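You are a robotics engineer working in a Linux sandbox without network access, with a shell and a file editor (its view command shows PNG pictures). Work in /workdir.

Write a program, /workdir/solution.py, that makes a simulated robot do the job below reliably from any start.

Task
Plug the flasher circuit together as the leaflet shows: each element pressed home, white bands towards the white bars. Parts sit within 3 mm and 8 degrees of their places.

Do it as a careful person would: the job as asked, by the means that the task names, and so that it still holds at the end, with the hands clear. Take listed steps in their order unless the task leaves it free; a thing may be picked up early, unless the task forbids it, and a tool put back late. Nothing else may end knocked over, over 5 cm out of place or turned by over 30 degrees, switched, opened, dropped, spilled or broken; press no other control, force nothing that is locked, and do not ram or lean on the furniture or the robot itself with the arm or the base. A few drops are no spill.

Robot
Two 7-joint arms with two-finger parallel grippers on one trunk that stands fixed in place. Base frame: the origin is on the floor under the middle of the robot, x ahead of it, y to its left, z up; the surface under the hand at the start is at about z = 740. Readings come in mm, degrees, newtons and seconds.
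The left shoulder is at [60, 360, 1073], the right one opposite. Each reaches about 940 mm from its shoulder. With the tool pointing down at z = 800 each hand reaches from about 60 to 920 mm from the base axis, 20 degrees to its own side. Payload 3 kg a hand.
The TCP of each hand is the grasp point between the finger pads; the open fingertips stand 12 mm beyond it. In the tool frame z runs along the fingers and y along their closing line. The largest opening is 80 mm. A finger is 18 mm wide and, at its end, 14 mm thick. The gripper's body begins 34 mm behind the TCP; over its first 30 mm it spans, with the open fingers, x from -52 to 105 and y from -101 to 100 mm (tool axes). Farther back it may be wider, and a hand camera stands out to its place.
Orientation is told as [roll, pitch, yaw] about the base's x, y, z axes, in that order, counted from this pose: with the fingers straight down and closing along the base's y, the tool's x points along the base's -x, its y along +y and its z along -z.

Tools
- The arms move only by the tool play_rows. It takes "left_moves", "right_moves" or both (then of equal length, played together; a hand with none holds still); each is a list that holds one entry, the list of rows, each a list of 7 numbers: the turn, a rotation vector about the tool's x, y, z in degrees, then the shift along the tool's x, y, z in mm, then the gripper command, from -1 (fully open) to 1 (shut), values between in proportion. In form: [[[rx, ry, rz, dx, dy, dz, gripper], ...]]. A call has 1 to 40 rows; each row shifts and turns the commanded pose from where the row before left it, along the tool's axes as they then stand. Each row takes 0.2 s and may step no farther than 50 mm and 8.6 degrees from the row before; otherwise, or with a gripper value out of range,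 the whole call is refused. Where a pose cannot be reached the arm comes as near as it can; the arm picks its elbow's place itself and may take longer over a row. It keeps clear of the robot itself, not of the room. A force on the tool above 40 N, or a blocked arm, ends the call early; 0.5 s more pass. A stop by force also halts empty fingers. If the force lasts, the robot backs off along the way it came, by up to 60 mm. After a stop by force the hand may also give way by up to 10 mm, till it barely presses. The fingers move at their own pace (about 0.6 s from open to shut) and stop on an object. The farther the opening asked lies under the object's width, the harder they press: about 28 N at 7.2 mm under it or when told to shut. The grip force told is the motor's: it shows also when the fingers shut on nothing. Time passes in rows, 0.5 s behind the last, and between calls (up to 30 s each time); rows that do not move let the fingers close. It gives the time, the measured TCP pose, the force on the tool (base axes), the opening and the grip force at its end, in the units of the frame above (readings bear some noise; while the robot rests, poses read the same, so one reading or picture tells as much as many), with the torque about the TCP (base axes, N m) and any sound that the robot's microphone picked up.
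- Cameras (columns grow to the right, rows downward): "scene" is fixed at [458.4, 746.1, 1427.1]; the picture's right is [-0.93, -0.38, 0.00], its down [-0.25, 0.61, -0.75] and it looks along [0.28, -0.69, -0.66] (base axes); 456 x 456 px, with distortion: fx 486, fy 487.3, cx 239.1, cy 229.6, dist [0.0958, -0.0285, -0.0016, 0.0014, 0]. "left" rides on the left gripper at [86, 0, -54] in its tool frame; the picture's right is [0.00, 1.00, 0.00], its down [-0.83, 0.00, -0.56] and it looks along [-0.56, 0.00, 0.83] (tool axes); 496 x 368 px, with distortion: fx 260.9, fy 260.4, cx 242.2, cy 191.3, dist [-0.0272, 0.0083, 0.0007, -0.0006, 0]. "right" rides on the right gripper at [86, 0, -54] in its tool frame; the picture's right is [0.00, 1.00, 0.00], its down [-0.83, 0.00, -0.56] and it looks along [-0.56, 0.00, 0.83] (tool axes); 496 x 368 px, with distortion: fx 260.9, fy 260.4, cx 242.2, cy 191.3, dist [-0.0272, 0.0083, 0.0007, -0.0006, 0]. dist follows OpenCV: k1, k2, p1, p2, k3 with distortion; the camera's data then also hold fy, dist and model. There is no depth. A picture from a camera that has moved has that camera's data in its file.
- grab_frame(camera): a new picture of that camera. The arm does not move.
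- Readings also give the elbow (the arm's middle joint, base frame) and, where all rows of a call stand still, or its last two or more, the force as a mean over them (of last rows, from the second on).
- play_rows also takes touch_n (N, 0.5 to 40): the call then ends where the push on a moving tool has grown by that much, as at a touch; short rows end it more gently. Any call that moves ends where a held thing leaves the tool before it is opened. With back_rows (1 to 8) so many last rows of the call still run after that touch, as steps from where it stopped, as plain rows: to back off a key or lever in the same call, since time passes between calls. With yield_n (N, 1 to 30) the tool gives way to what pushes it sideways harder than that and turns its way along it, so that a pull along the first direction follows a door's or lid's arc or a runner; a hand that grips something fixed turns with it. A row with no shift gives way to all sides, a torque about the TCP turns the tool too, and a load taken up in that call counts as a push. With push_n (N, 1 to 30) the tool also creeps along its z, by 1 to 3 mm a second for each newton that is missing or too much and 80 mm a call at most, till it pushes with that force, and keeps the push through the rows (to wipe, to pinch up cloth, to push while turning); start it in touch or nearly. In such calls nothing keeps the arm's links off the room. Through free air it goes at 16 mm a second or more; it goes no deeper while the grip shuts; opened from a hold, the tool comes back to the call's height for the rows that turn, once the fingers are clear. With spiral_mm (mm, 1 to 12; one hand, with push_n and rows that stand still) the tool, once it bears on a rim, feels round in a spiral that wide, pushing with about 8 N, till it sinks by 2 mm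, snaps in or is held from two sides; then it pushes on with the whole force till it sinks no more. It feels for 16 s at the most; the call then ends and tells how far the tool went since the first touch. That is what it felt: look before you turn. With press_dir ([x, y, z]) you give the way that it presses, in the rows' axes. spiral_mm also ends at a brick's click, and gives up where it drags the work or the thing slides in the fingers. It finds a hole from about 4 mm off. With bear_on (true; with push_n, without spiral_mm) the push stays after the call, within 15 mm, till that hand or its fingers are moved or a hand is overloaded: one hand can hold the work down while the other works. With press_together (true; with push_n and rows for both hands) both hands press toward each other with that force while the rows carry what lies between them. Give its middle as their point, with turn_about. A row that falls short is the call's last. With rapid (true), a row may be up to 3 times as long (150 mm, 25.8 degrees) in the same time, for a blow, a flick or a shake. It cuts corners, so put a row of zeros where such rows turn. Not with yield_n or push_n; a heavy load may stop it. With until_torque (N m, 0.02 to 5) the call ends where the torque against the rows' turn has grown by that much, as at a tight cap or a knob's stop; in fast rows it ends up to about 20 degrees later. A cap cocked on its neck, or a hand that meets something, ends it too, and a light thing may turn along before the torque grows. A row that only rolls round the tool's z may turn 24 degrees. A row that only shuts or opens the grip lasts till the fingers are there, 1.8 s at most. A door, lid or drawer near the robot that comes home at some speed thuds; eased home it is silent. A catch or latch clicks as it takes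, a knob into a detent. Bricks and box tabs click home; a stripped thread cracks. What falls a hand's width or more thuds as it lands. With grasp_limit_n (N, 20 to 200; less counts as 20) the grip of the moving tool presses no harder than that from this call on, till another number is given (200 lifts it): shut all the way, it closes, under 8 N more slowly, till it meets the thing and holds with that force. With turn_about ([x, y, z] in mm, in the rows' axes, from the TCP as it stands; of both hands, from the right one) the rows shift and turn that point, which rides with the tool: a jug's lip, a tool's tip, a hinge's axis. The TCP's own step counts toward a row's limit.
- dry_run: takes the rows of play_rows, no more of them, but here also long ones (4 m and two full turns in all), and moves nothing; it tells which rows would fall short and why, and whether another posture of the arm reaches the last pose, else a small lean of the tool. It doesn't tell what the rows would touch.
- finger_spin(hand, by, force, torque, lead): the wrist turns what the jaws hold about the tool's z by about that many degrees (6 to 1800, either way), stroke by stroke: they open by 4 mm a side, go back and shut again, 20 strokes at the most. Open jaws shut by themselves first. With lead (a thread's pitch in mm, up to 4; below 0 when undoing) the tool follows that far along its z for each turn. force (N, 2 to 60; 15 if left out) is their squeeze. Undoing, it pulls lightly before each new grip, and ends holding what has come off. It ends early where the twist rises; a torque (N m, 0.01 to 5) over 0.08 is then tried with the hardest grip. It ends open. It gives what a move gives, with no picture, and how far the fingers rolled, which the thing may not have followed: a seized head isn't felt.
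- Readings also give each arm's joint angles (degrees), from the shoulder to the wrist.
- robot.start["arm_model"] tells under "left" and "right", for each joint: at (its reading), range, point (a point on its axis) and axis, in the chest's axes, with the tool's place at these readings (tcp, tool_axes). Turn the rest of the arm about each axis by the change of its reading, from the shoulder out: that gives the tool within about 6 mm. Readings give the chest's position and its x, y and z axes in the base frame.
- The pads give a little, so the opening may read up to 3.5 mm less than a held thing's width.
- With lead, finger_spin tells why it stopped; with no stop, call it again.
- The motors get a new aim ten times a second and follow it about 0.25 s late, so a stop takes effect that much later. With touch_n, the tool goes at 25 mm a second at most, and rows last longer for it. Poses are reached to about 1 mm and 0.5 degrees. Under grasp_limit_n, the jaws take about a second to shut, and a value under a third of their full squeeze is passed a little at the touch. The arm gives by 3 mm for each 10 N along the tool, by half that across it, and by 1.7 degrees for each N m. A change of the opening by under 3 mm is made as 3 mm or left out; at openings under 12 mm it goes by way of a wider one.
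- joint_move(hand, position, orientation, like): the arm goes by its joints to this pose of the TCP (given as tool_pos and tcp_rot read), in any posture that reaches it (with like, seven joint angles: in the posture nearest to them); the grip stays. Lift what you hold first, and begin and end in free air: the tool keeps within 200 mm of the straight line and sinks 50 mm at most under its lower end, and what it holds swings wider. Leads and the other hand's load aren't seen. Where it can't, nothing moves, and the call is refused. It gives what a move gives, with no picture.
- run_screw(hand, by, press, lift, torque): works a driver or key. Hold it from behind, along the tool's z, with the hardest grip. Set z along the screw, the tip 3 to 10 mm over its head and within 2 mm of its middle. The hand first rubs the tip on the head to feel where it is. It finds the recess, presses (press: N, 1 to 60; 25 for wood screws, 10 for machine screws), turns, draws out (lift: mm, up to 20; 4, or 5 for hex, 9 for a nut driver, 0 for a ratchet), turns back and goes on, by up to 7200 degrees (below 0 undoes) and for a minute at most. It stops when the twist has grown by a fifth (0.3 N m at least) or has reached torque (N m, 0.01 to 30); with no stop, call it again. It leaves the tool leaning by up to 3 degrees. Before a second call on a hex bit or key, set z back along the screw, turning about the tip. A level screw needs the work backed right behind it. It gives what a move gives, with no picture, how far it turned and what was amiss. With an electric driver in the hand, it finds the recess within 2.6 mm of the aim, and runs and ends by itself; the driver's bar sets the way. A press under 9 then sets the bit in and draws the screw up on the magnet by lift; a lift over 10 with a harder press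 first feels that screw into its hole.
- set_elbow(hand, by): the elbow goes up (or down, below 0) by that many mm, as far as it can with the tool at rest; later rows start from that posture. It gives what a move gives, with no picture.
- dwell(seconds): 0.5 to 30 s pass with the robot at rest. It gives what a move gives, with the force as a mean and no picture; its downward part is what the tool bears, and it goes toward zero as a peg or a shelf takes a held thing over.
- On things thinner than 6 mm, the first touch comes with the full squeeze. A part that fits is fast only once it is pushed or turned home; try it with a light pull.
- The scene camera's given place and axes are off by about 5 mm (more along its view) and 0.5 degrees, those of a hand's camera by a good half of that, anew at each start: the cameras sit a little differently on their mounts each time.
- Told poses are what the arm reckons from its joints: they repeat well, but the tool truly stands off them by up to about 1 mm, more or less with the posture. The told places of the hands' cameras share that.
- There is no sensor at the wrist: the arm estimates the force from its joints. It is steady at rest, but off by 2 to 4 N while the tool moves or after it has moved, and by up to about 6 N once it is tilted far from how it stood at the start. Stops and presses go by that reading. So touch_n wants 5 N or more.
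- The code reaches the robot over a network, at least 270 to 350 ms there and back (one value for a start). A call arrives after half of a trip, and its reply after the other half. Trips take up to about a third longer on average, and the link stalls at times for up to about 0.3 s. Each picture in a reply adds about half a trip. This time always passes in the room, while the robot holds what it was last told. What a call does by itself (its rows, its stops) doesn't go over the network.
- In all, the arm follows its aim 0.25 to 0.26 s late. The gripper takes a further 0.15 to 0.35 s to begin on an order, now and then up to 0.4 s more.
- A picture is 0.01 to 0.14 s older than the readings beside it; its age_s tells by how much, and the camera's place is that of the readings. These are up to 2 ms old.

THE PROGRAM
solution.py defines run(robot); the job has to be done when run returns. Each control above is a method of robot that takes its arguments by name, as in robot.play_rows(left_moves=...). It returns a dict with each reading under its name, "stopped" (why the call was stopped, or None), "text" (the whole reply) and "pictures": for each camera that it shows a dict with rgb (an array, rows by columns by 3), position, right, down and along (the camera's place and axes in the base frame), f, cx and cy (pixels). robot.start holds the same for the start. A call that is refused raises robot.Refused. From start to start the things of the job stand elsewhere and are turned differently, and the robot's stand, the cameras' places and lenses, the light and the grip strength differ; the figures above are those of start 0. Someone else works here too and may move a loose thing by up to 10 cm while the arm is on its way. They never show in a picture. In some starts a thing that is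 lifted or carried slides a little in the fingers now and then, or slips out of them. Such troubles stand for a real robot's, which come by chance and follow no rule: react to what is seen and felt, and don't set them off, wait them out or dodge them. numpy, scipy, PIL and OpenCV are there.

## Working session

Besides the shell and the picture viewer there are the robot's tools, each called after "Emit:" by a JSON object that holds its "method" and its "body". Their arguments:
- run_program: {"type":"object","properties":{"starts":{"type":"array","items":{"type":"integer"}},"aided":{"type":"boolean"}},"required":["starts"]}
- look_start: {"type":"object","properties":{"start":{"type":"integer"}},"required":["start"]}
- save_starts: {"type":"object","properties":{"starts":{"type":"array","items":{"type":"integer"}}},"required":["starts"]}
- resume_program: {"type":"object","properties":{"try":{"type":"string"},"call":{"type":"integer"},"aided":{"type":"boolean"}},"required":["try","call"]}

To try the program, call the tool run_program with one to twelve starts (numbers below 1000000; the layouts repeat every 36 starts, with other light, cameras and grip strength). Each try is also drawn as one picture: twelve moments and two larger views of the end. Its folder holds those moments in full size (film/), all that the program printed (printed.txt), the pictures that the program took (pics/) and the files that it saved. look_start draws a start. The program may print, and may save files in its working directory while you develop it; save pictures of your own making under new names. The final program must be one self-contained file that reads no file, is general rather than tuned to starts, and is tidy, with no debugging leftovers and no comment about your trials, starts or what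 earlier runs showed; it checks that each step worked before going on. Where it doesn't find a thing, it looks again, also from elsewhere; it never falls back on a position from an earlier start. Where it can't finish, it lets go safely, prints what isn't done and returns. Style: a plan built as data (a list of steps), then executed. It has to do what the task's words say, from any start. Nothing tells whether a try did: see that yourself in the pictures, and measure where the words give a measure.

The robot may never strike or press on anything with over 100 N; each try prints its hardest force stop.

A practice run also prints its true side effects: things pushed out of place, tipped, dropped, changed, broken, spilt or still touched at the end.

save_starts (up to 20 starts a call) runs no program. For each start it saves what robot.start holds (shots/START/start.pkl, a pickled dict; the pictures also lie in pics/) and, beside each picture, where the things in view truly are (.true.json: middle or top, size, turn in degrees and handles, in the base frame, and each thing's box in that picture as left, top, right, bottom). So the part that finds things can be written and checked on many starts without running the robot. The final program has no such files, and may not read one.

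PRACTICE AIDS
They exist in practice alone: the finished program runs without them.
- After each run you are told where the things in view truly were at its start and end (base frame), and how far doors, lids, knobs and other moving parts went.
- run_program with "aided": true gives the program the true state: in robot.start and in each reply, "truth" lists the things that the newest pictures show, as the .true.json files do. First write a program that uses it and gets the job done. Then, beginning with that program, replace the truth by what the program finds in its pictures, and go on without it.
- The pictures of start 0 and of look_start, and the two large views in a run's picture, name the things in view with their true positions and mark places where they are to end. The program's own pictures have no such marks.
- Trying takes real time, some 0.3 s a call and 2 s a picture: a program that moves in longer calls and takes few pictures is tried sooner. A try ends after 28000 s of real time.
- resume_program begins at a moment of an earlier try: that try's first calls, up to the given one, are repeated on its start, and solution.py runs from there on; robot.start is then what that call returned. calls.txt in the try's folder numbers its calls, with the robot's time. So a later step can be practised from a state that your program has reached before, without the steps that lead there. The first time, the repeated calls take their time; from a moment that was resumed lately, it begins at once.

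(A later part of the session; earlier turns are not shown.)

```bash
cd /workdir; wc -l src/*.py; ls runs | tail -20; cat src/60_job.py
```

```text
  274 src/10_base.py
  106 src/15_kit.py
  101 src/20_board.py
  407 src/30_sight.py
  357 src/40_plan.py
  126 src/50_arms.py
  534 src/60_job.py
 1905 total
019_start1
019_start10
019_start11
019_start29
019_start9
020_start9
021_start9
022_start9
023_start9
024_start9
025_start10
025_start29
025_start9
026_start10
026_start29
026_start9
027_start9
028_start10
028_start29
028_start9


# ---------------------------------------------------------------- the job

# Looks for the left hand (mirrored for the right): a point in the board's frame, the distance, the tool's orientation.
BOARD_LOOKS = [((-20, 20, 0), 210, (-30, 5, 0)), ((-30, 40, 0), 210, (0, 5, 45)), ((-30, 20, 0), 200, (0, -20, 0)),
               ((-10, 20, 0), 230, (0, 10, -10)), ((-30, 30, 0), 170, (0, 8, -80))]
TABLE_LOOKS = [((110, 80, MAT), 270, (0, 0, -15)), ((100, 270, MAT), 270, (0, 5, 0)), ((50, 270, MAT), 260, (0, 5, -70)),
               ((-50, 280, MAT), 260, (0, 22, 0)), ((-120, 270, MAT), 260, (0, 10, 60)), ((-200, 260, MAT), 260, (0, 25, 0)),
               ((-200, 70, MAT), 260, (0, 25, 0)), ((-180, 90, MAT), 260, (0, 10, -80))]
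CORNER_SPOTS = [(170, 230), (170, -230), (140, 0), (60, 330), (60, -330), (-90, 330), (-90, -330), (0, 170), (0, -170),
                (0, 0), (-230, 0), (-250, 250), (-250, -250)]

# How far an element may have strayed (mm and degrees): as it lies, in the fingers (tool axes), in its seat.
LYING, HELD, SEATED = np.array([[4, 4, 0.4, 0.7, 0.7, 6], [4, 0.4, 4, 0.6, 8, 0.6], [1.5, 1.5, 2.5, 3, 3, 3]])
HOVER = 45.0


class Surprise(Trouble):
    """The board does not look as it should."""


def place_of(step):
    _, x, y, yaw = LEAFLET[step]
    return shift(x, y, 0) @ turn(Z, yaw)


class Job:
    """What is known of the elements, and the steps that change it."""

    def __init__(self, robot):
        self.arms, self.board, self.planner = Arms(robot), None, None
        self.loose, self.seated, self.views, self.doubted = [], {}, [], set()
        self.holder, self.held, self.grasp = None, None, None

    # ------------------------------------------------------------ moving

    def parts(self, *but):
        return [part for part in self.loose + list(self.seated.values()) if part not in but]

    def nearby(self, part):
        return boxes_of(other for other in self.parts(part) if norm(other.at - part.at) < 200)

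    def load(self, side):
        return inv(self.grasp.pose) @ self.held.kind.boxes if side == self.holder else np.zeros((0, 4, 4))

    def solids(self, side):
        """All that this hand has to stay clear of."""
        other = np.r_[self.arms.hand(OTHER[side]), self.arms.tool(OTHER[side]) @ self.load(OTHER[side])]
        if self.planner is None:
            return np.r_[other, [box(1500, 1500, (0, 850))]]
        return np.r_[other, self.planner.fixed, boxes_of(self.parts())]

    def go(self, side, tool, q=None, alone=True):
        if alone:
            self.park(OTHER[side])
        if q is None:
            (q,), (strain,) = self.arms.chains[side].solve(tool)
            if not np.isfinite(strain):
                raise Trouble(f"out of the {side} arm's reach")
        self.arms.travel(side, tool, q, self.solids(side), self.load(side))

    def park(self, side):
        self.go(side, tool_pose((420, 440 * OUTWARD[side], 980), (0, 0, 0)), alone=False)

    def hover(self, side, tool, q):
        """Goes to this pose, or as near above it as leaves room for a swing."""
        self.park(OTHER[side])
        shape = np.r_[gripper(self.arms.gap(side)), self.load(side)]
        tools = np.array([shift(0, 0, up) @ tool for up in (0, 15, 30, 45, 60)])
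        postures, reached = self.arms.chains[side].follow(np.tile(q, (len(tools), 1)), tools)
        best = (clearance(tools, shape, self.solids(side), 10.0) - 100 * ~reached).argmax()
        self.go(side, tools[best], postures[best])

    def release(self, side, opening):
        """Opens the fingers and draws them back."""
        self.arms.grip(side, min(80.0, opening))
        if self.holder == side:
            self.holder = self.held = self.grasp = None
        self.arms.glide(side, self.arms.tool(side) @ shift(0, 0, -STROKE))

    # ------------------------------------------------------------ seeing

    def look(self, side):
        view = self.arms.look(side)
        even_out(view, self.board)
        return view

    def visit(self, side, lookouts):
        """The views from those of these tool poses (with their postures, if known) that can be reached."""
        views = []
        for tool, q in lookouts:
            try:
                self.go(side, tool, q)
                views.append(self.look(side))
            except Trouble as trouble:
                print(f"  a look is left out: {trouble}")
        return views

    def tour(self, side, looks):
        mirror = np.array([1, OUTWARD[side], 1])
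        self.arms.grip(side, 80)
        return self.visit(side, [(aimed(apply(self.board, point * mirror), distance, rpy * mirror * OUTWARD[side]), None)
                                 for point, distance, rpy in looks])

    def close_ups(self, point, distance):
        """Three views of a point, from different directions."""
        obstacles = boxes_of(part for part in self.parts() if norm(part.at - point) > 15)
        ways = {side: self.planner.lookouts(side, point, distance, obstacles, 3) for side in SIDES}
        side = min(SIDES, key=lambda side: ways[side][0] + abs(self.arms.tool(side)[1, 3]) / 300)
        return self.visit(side, ways[side][1])

    def missing(self):
        kinds = [kind for kind, *_ in LEAFLET]
        for part in self.parts() + [self.held] * (self.held is not None):
            kinds.remove(part.kind)
        return kinds

    def take_stock(self, views):
        """Forgets the elements that these views do not show where they were, and looks for all that are missing."""
        for part in list(self.loose):
            chosen = clear_views(views, part.at, np.r_[self.planner.fixed, self.nearby(part)])
            if len(chosen) >= 2:
                seen = refit(chosen, part, np.eye(3), LYING, self.board, self.nearby(part))
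                if (seen.trust < 0.35 or not within(part.pose, seen.pose, 4.5, 10)) and part in self.loose:
                    self.examine(part)
        if views and self.missing():
            found = search(views, self.board, self.missing(), self.parts())
            self.loose += found
            for part in found:
                if part.score < CERTAIN or part.margin < 0.12:
                    self.examine(part)

    def examine(self, part):
        """Fits a lying element afresh to close views, or forgets it if they do not show it. Gives the views."""
        views = self.close_ups(part.at, 165)
        if len(views) >= 2:
            seen = fit(views, part.kind, part.at, self.board, self.nearby(part), part.pose)
            part.pose, part.score, part.margin = seen.pose, seen.score, seen.margin
            if part.score < 0.36 or any(norm(other.at - part.at) < 12 for other in self.parts(part)):
                self.loose.remove(part)
        return views

    def survey(self):
        self.take_stock([view for side in SIDES for view in self.tour(side, TABLE_LOOKS + BOARD_LOOKS[2:4])])

    def comb(self):
        """Looks into every corner while an element is missing."""
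        for x, y in CORNER_SPOTS:
            if self.missing():
                self.take_stock(self.close_ups(apply(self.board, np.array([x, y, MAT])), 190))

    def check_hold(self, views):
        """Learns from these views how the element sits in the fingers; tells whether it sits as a firm grasp should."""
        tool = views[0].tool
        expected, axes, slack = replace(self.held, pose=tool @ inv(self.grasp.pose)), tool[:3, :3], HELD
        if len(views) == 1:
            # One view tells neither distance nor turn well, so it only corrects a shift across its line of sight.
            sight = unit(np.cross(axes[:, 1], expected.at - views[0].camera[:3, 3]))
            axes, slack = tool_axes(axes[:, 1], sight), HELD * [0.1, 1, 0.7, 1, 0.12, 1]
        seen = refit(views, expected, axes, slack, self.board, boxes_of(self.parts()))
        firm = seen.trust > 0.12 and seen.margin > -0.5 and (len(views) > 1 or within(expected.pose, seen.pose, 5, 6))
        self.grasp = replace(self.grasp, pose=inv(seen.pose) @ tool, rough=not firm)
        return firm

    def find_seat(self, view, step, seat):
        """Where the hand has to aim for this seat, by the sockets that its camera shows."""
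        which, pixels = find_rings(view, self.board, 6.0)
        due = rings_due(view, self.board, np.r_[view.tool @ self.load(self.holder), boxes_of(self.parts())])
        lacking = np.setdiff1d(due, which)
        covered = (norm(SOCKETS[lacking] - place_of(step)[:3, 3]) < 11).any()
        if step not in self.doubted and (covered or len(lacking) > len(due) / 2):
            self.doubted.add(step)
            raise Surprise("the sockets are not to be seen where they should be")
        return view.camera @ inv(register(view, self.board, which, pixels)) @ seat

    def check_seat(self, step, views):
        """Counts an element as loose again if these views, and then closer ones, show it out of its seat."""
        part = self.seated[step]

        def sits(views, mm, degrees):
            seen = refit(views, part, np.eye(3), SEATED, self.board, self.nearby(part))
            return seen.trust > 0.25 and within(part.pose, seen.pose, mm, degrees)

        if not (views and sits(views, 5, 10)):
            views = self.close_ups(part.at, 165)
            if len(views) >= 2 and not sits(views, 6, 15):
                self.loose.append(self.seated.pop(step))
                raise Trouble(f"the {part.kind.name} is not in its seat")

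    # ------------------------------------------------------------ handling one element

    def still_held(self):
        if self.arms.gap(self.holder) < 4:
            raise Trouble(f"the {self.held.kind.name} is not in the fingers")

    def pick(self, part, option):
        side, grasp, arms = option.side, option.grasp, self.arms
        self.planner.tried.append(part.pose @ grasp.pose)
        arms.grip(side, option.opening)
        self.hover(side, part.pose @ grasp.pose @ shift(0, 0, -STROKE), option.q)
        seen = refit([self.look(side)], part, np.eye(3), LYING, self.board, self.nearby(part))
        if seen.trust > 0.3 and seen.margin > -0.2 and within(part.pose, seen.pose, 7, 12):
            part.pose = seen.pose
        elif part not in self.doubted:
            self.doubted.add(part)
            raise Trouble(f"the {part.kind.name} does not lie as expected")
        self.doubted.discard(part)
        tool = part.pose @ grasp.pose
        if clearance(tool[None], bite(option.opening), np.r_[self.planner.fixed, self.nearby(part)])[0] < -0.7:
            raise Trouble(f"no room to grasp the {part.kind.name} so")
        arms.glide(side, tool @ shift(0, 0, -STROKE), tool, touch_n=8)
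        if not within(arms.tool(side), tool, 3.5, 5):
            raise Trouble(f"the fingers did not get round the {part.kind.name}")
        gap = arms.grip(side, 0)
        self.loose.remove(part)
        self.holder, self.held = side, part
        self.grasp = replace(grasp, rough=grasp.rough or abs(gap + 0.6 - grasp.width) > 1.5)
        self.still_held()
        arms.glide(side, shift(0, 0, STROKE) @ tool, pace=15)
        self.still_held()

    def hand_over(self, grasp):
        giver, taker, arms = self.holder, OTHER[self.holder], self.arms
        meeting = self.planner.meeting(giver, self.grasp, grasp, boxes_of(self.parts()))
        if meeting is None:
            raise Trouble("the hands find no way to meet")
        at, giver_q, taker_q = meeting
        self.go(giver, at @ self.grasp.pose, giver_q)
        self.still_held()
        arms.grip(taker, grasp.width + 10)
        ready = at @ grasp.pose @ shift(0, 0, -STROKE - 20)
        self.go(taker, ready, arms.chains[taker].follow(taker_q[None], ready[None])[0][0], alone=False)
        views = [self.look(giver), self.look(taker)]
        self.still_held()
        if not self.check_hold(views) or self.planner.takers(self.grasp, [grasp])[0] < 0.5:
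            return
        tool = views[0].tool @ inv(self.grasp.pose) @ grasp.pose
        arms.glide(taker, tool @ shift(0, 0, -45))
        arms.glide(taker, tool, touch_n=8)
        if not within(arms.tool(taker), tool, 3, 5) or abs(arms.grip(taker, 0) + 0.6 - grasp.width) > 2:
            self.release(taker, grasp.width + 10)
            raise Trouble(f"the {taker} hand did not get hold of the {self.held.kind.name}")
        opening, self.holder, self.grasp = self.grasp.width + 9, taker, grasp
        self.release(giver, opening)
        self.park(giver)
        self.still_held()

    def lay(self, option):
        side, part, arms = self.holder, self.held, self.arms
        tool = option.pose @ self.grasp.pose
        self.hover(side, shift(0, 0, HOVER) @ tool, option.q)
        self.still_held()
        arms.glide(side, shift(0, 0, HOVER) @ tool, tool, touch_n=7)
        self.still_held()
        part.pose = shift(0, 0, self.board[2, 3] + TABLE - lowest(option.pose, part.kind.boxes)) @ option.pose
        self.release(side, max(option.opening, arms.gap(side) + 8))
        self.loose.append(part)
        seen = refit([self.look(side)], part, np.eye(3), LYING, self.board, self.nearby(part))
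        if seen.trust > 0.6 and seen.margin > 0.1 and abs(part.pose[2, 1]) > 0.99 and within(part.pose, seen.pose, 5, 10):
            part.pose = seen.pose
        else:
            self.examine(part)
            if part not in self.loose:
                raise Trouble(f"the {part.kind.name} did not stay where it was laid")

    def press(self, tool, opening, spiral):
        """Feels the pins into their sockets and presses till they snap; gives how high the hand stays over this pose."""
        side, arms, down = self.holder, self.arms, (-tool[2, :3]).tolist()
        arms.play(side, np.zeros((3, 6)), push_n=25, spiral_mm=spiral, press_dir=down)
        for regrip in (False, True, True, None):
            height = (arms.tool(side) - tool)[2, 3]
            if "snap" in str(arms.state.get("heard")):
                return 0.0
            if regrip is None or abs(height) > PIN - 3.5:
                return height
            if regrip:
                # Pins that are partly in would lift the board; let go, they come to stand as the sockets want them.
                arms.grip(side, opening)
                arms.glide(side, shift(0, 0, max(height, 1.5)) @ tool)
                arms.grip(side, 0)
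                self.still_held()
            arms.play(side, np.zeros((15, 6)), push_n=30, press_dir=down)

    def plug(self, option, step):
        side, arms, kind = self.holder, self.arms, self.held.kind
        self.hover(side, shift(0, 0, HOVER) @ option.pose @ self.grasp.pose, option.q)
        for spiral in (3, 5):
            self.still_held()
            view = self.look(side)
            if not (self.check_hold([view]) and self.planner.plugs(side, kind, place_of(step), [self.grasp], boxes_of(self.parts()), 0.0)):
                return
            tool = self.find_seat(view, step, option.pose) @ self.grasp.pose
            arms.glide(side, shift(0, 0, HOVER) @ tool, shift(0, 0, PIN + 9) @ tool)
            self.still_held()
            arms.glide(side, shift(0, 0, PIN + 2.5) @ tool, touch_n=8)
            self.still_held()
            if self.press(tool, option.opening, spiral) <= PIN - 3.5:
                self.held.pose, self.seated[step] = option.pose, self.held
                self.release(side, option.opening)
                self.check_seat(step, [self.look(side)])
                return self.planner.tried.clear()
            arms.glide(side, shift(0, 0, HOVER) @ tool, pace=12)
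        raise Trouble(f"the pins of the {kind.name} do not find their sockets")

    def shove(self, part):
        """Slides an element that clamps a rail off the rail's end, while the other hand holds the mat down."""
        arms = self.arms
        for side, tools, q in self.planner.shoves(part):
            sweep = np.r_[(tools[:, None] @ gripper(0.0)).reshape(-1, 4, 4), tools @ inv(tools[0]) @ part.boxes[0]]
            for other in list(self.loose):
                if other is not part and clearance(other.pose[None], other.kind.boxes, sweep)[0] < 3:
                    self.set_aside(other)
            stay = self.planner.steadier(side, tools, q, boxes_of(self.parts()))
            if stay is not None and clearance(tools, gripper(0.0), boxes_of(self.parts(part))).min() > 1:
                break
        else:
            raise Trouble(f"no way to slide the {part.kind.name} off its rail")
        helper = OTHER[side]
        for hand, tool in ((side, tools[0]), (helper, stay)):
            arms.grip(hand, 0)
            self.go(hand, tool @ shift(0, 0, -STROKE), alone=hand == side)
            arms.glide(hand, tool, touch_n=7)
        arms.play(helper, np.zeros((5, 6)), push_n=25, press_dir=(-stay[2, :3]).tolist(), bear_on=True)
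        for _ in range(12):
            if not arms.glide(side, tools[-1], pace=0.2, touch_n=28) and within(arms.tool(side), tools[-1], 2.5, 3):
                break
        for hand in (helper, side):
            arms.glide(hand, arms.tool(hand) @ shift(0, 0, -STROKE))
            self.park(hand)

    def carry(self, errand, step):
        """Makes the cheapest next move with the held element, till it is out of the hands."""
        actions = {"pass": self.hand_over, "lay": self.lay, "plug": lambda option: self.plug(option, step)}
        for _ in range(5):
            moves = errand.onward(self.holder, self.grasp, self.held.pose)[1]
            if not moves:
                break
            move, how = moves[0]
            actions[move](how)
            if self.held is None:
                return
        raise Trouble(f"no way on with the {self.held.kind.name}")

    def put_down(self):
        """Lays whatever is held on the free table."""
        self.grasp = replace(self.grasp, rough=True)
        options = [option for spot in self.planner.free_spots(self.parts())[:24:8]
                   for option in self.planner.lays(self.holder, self.held.kind, self.grasp, spot, boxes_of(self.parts()))]
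        if not options:
            raise Trouble(f"no place to lay the {self.held.kind.name} down")
        self.lay(min(options, key=lambda option: option.cost))

    def free_the_hands(self):
        """Gets both hands away from whatever they are near, and empty."""
        arms = self.arms
        if self.held is not None and arms.gap(self.holder) < 4:
            self.holder = self.held = self.grasp = None
        for side in sorted(SIDES, key=lambda side: side == self.holder):
            tool = arms.tool(side)
            if side == self.holder:
                if tool[2, 3] < self.board[2, 3] + 50:
                    arms.glide(side, shift(0, 0, HOVER) @ tool, pace=12)
                self.put_down()
            elif clearance(tool[None], gripper(arms.gap(side)), self.solids(side), 25.0)[0] < 12:
                self.release(side, arms.gap(side) + 8 * (arms.openings[side] == 0))

    def recover(self, part, trouble):
        """After a trouble: frees the hands, and finds out anew how things lie."""
        near = part.at if self.holder is None else self.arms.tool(self.holder)[:3, 3]
        handled = self.held is not None
        self.free_the_hands()
        if part in self.loose and not handled:
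            self.take_stock(self.examine(part))
        if self.missing():
            self.take_stock(self.close_ups(np.r_[near[:2], self.board[2, 3] + MAT], 250))
        if self.missing() or isinstance(trouble, Surprise):
            self.survey()

    def attempt(self, part, errand, moves, step=None):
        """Picks the element up and carries it on; whatever happens, ends with empty hands."""
        print(f"  {part.kind.name}, {moves[0][1].side} hand: {', '.join(move for move, _ in moves)}")
        try:
            self.pick(part, moves[0][1])
            self.carry(errand, step)
        except Trouble as trouble:
            for _ in range(3):
                print(f"  {trouble}")
                try:
                    return self.recover(part, trouble)
                except Trouble as another:
                    trouble = another
            raise trouble

    def set_aside(self, part):
        """Moves an element to the free table; tells whether there was a way."""
        errand = Errand(self.planner, part.kind, None, self.parts(part))
        moves = errand.route(part)[1]
        if moves:
            self.attempt(part, errand, moves)
        return bool(moves)

    def in_the_way(self, part, cost, step):
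        """The other loose elements that should be moved before this one goes to its place."""
        place = (self.board @ place_of(step))[:3, 3]
        for other in sorted(self.loose, key=lambda other: min(norm(other.at - part.at), norm(other.at - place)))[:5]:
            if other is not part:
                if norm(other.at - place) < 55 and (abs(apply(inv(self.board), other.at)[:2]) < (105, 147)).all():
                    yield other
                elif cost > 12 and Errand(self.planner, part.kind, place_of(step), self.parts(part, other)).route(part)[0] < cost - 2:
                    yield other

    # ------------------------------------------------------------ the plan's steps

    def find_the_board(self):
        views = []
        for x, y in ((540, 200), (600, 120), (480, 280)):
            for side in SIDES:
                self.go(side, tool_pose((x, y * OUTWARD[side], 1000), (0, 0, -25 * OUTWARD[side])), alone=False)
                views.append((side, self.arms.look(side)))
            self.board = find_board([view for _, view in views[-2:]])
            if self.board is not None:
                self.planner, self.views = Planner(self.arms.chains, self.board), views
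                return
        raise Trouble("the board is not to be seen")

    def calibrate_cameras(self):
        arms, shots, others = self.arms, self.views, []
        for side in SIDES:
            shots += [(side, view) for view in self.tour(side, BOARD_LOOKS)]
            others += [(side, view) for view in self.tour(side, TABLE_LOOKS)]
        self.board, arms.mounts, offsets = calibrate(shots, self.board)
        arms.offsets = {side: arms.offsets[side] + offsets[side] for side in SIDES}
        self.planner, self.views = Planner(arms.chains, self.board), [view for _, view in shots + others]
        for side, view in shots + others:
            view.tool = shift(offsets[side]) @ view.tool
            view.camera = view.tool @ arms.mounts[side]
            even_out(view, self.board)

    def find_the_elements(self):
        self.take_stock(self.views)
        self.views = []
        self.comb()

    def free_the_rails(self):
        """Frees the elements that clamp a rail; as that shakes the mat, all is then measured anew."""
        for _ in range(3):
            for part in [part for part in self.loose if self.planner.astride(part)][:1]:
                print(f"  {part.kind.name}: slide it off its rail")
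                self.shove(part)
                self.loose = []
                self.calibrate_cameras()
                self.find_the_elements()

    def make_room(self):
        """Sets aside the elements that the growing circuit would shut in."""
        for part in list(self.loose):
            if part in self.loose and (abs(apply(inv(self.board), part.at)[:2]) < (210, 260)).all():
                last = max(k for k, (kind, *_) in enumerate(LEAFLET) if kind is part.kind)
                built = [Part(LEAFLET[k][0], self.planner.seats(LEAFLET[k][0], place_of(k))[0]) for k in range(last)]
                later = Errand(self.planner, part.kind, None, built).route(part)[0]
                if later > 10.5 and Errand(self.planner, part.kind, None, self.parts(part)).route(part)[0] < later - 1:
                    self.set_aside(part)

    def place(self, step):
        kind = LEAFLET[step][0]
        for _ in range(10):
            if step in self.seated:
                return
            for look in (self.survey, self.comb):
                if all(part.kind is not kind for part in self.loose):
                    look()
            routes = []
            for part in self.loose:
                if part.kind is kind:
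                    errand = Errand(self.planner, kind, place_of(step), self.parts(part))
                    routes.append((*errand.route(part), part, errand))
            if not routes:
                raise Trouble(f"no {kind.name} is to be seen")
            cost, moves, part, errand = min(routes, key=lambda route: route[0])
            if not any(self.set_aside(other) for other in self.in_the_way(part, cost, step)):
                if moves:
                    self.attempt(part, errand, moves, step)
                else:
                    self.planner.tried.append(part.pose)
                    self.take_stock(self.examine(part))
        if step not in self.seated:
            raise Trouble(f"the {kind.name} could not be plugged in")

    def check_the_circuit(self):
        views = [view for side in SIDES for view in self.tour(side, BOARD_LOOKS[1:4])]
        for step, part in list(self.seated.items()):
            try:
                self.check_seat(step, clear_views(views, part.at + 8 * Z, self.nearby(part)))
            except Trouble as trouble:
                print(f"  {trouble}")
                self.recover(part, trouble)

    def withdraw(self):
        try:
            if self.planner is not None:
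                self.free_the_hands()
        finally:
            if self.held is not None:
                self.arms.glide(self.holder, shift(0, 0, -250) @ self.arms.tool(self.holder), touch_n=7)
                self.release(self.holder, self.arms.gap(self.holder) + 10)
            for side in SIDES:
                self.park(side)


# The plan: each entry holds a step and its arguments. The job cannot go on without the steps that prepare it.
PREPARATION = [(Job.find_the_board,), (Job.calibrate_cameras,)]
PLUGGING = [(Job.place, step) for step in range(len(LEAFLET))]
PLAN = [*PREPARATION, (Job.find_the_elements,), (Job.free_the_rails,), (Job.make_room,), *PLUGGING, (Job.check_the_circuit,), *PLUGGING]


def carry_out(job, action, *arguments):
    """Runs one step of the plan; tells whether it worked."""
    try:
        action(job, *arguments)
    except Trouble as trouble:
        print(f"Step {action.__name__} failed: {trouble}")
        return False
    return True


def run(robot):
    job = Job(robot)
    for entry in PLAN:
        if not carry_out(job, *entry) and (entry in PREPARATION or job.held is not None):
            break
    carry_out(job, Job.withdraw)
    undone = [f"{kind.name} at ({x}, {y})" for step, (kind, x, y, _) in enumerate(LEAFLET) if step not in job.seated]
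    print("Not done: " + ", ".join(undone) if undone else "All elements are plugged in.")
```

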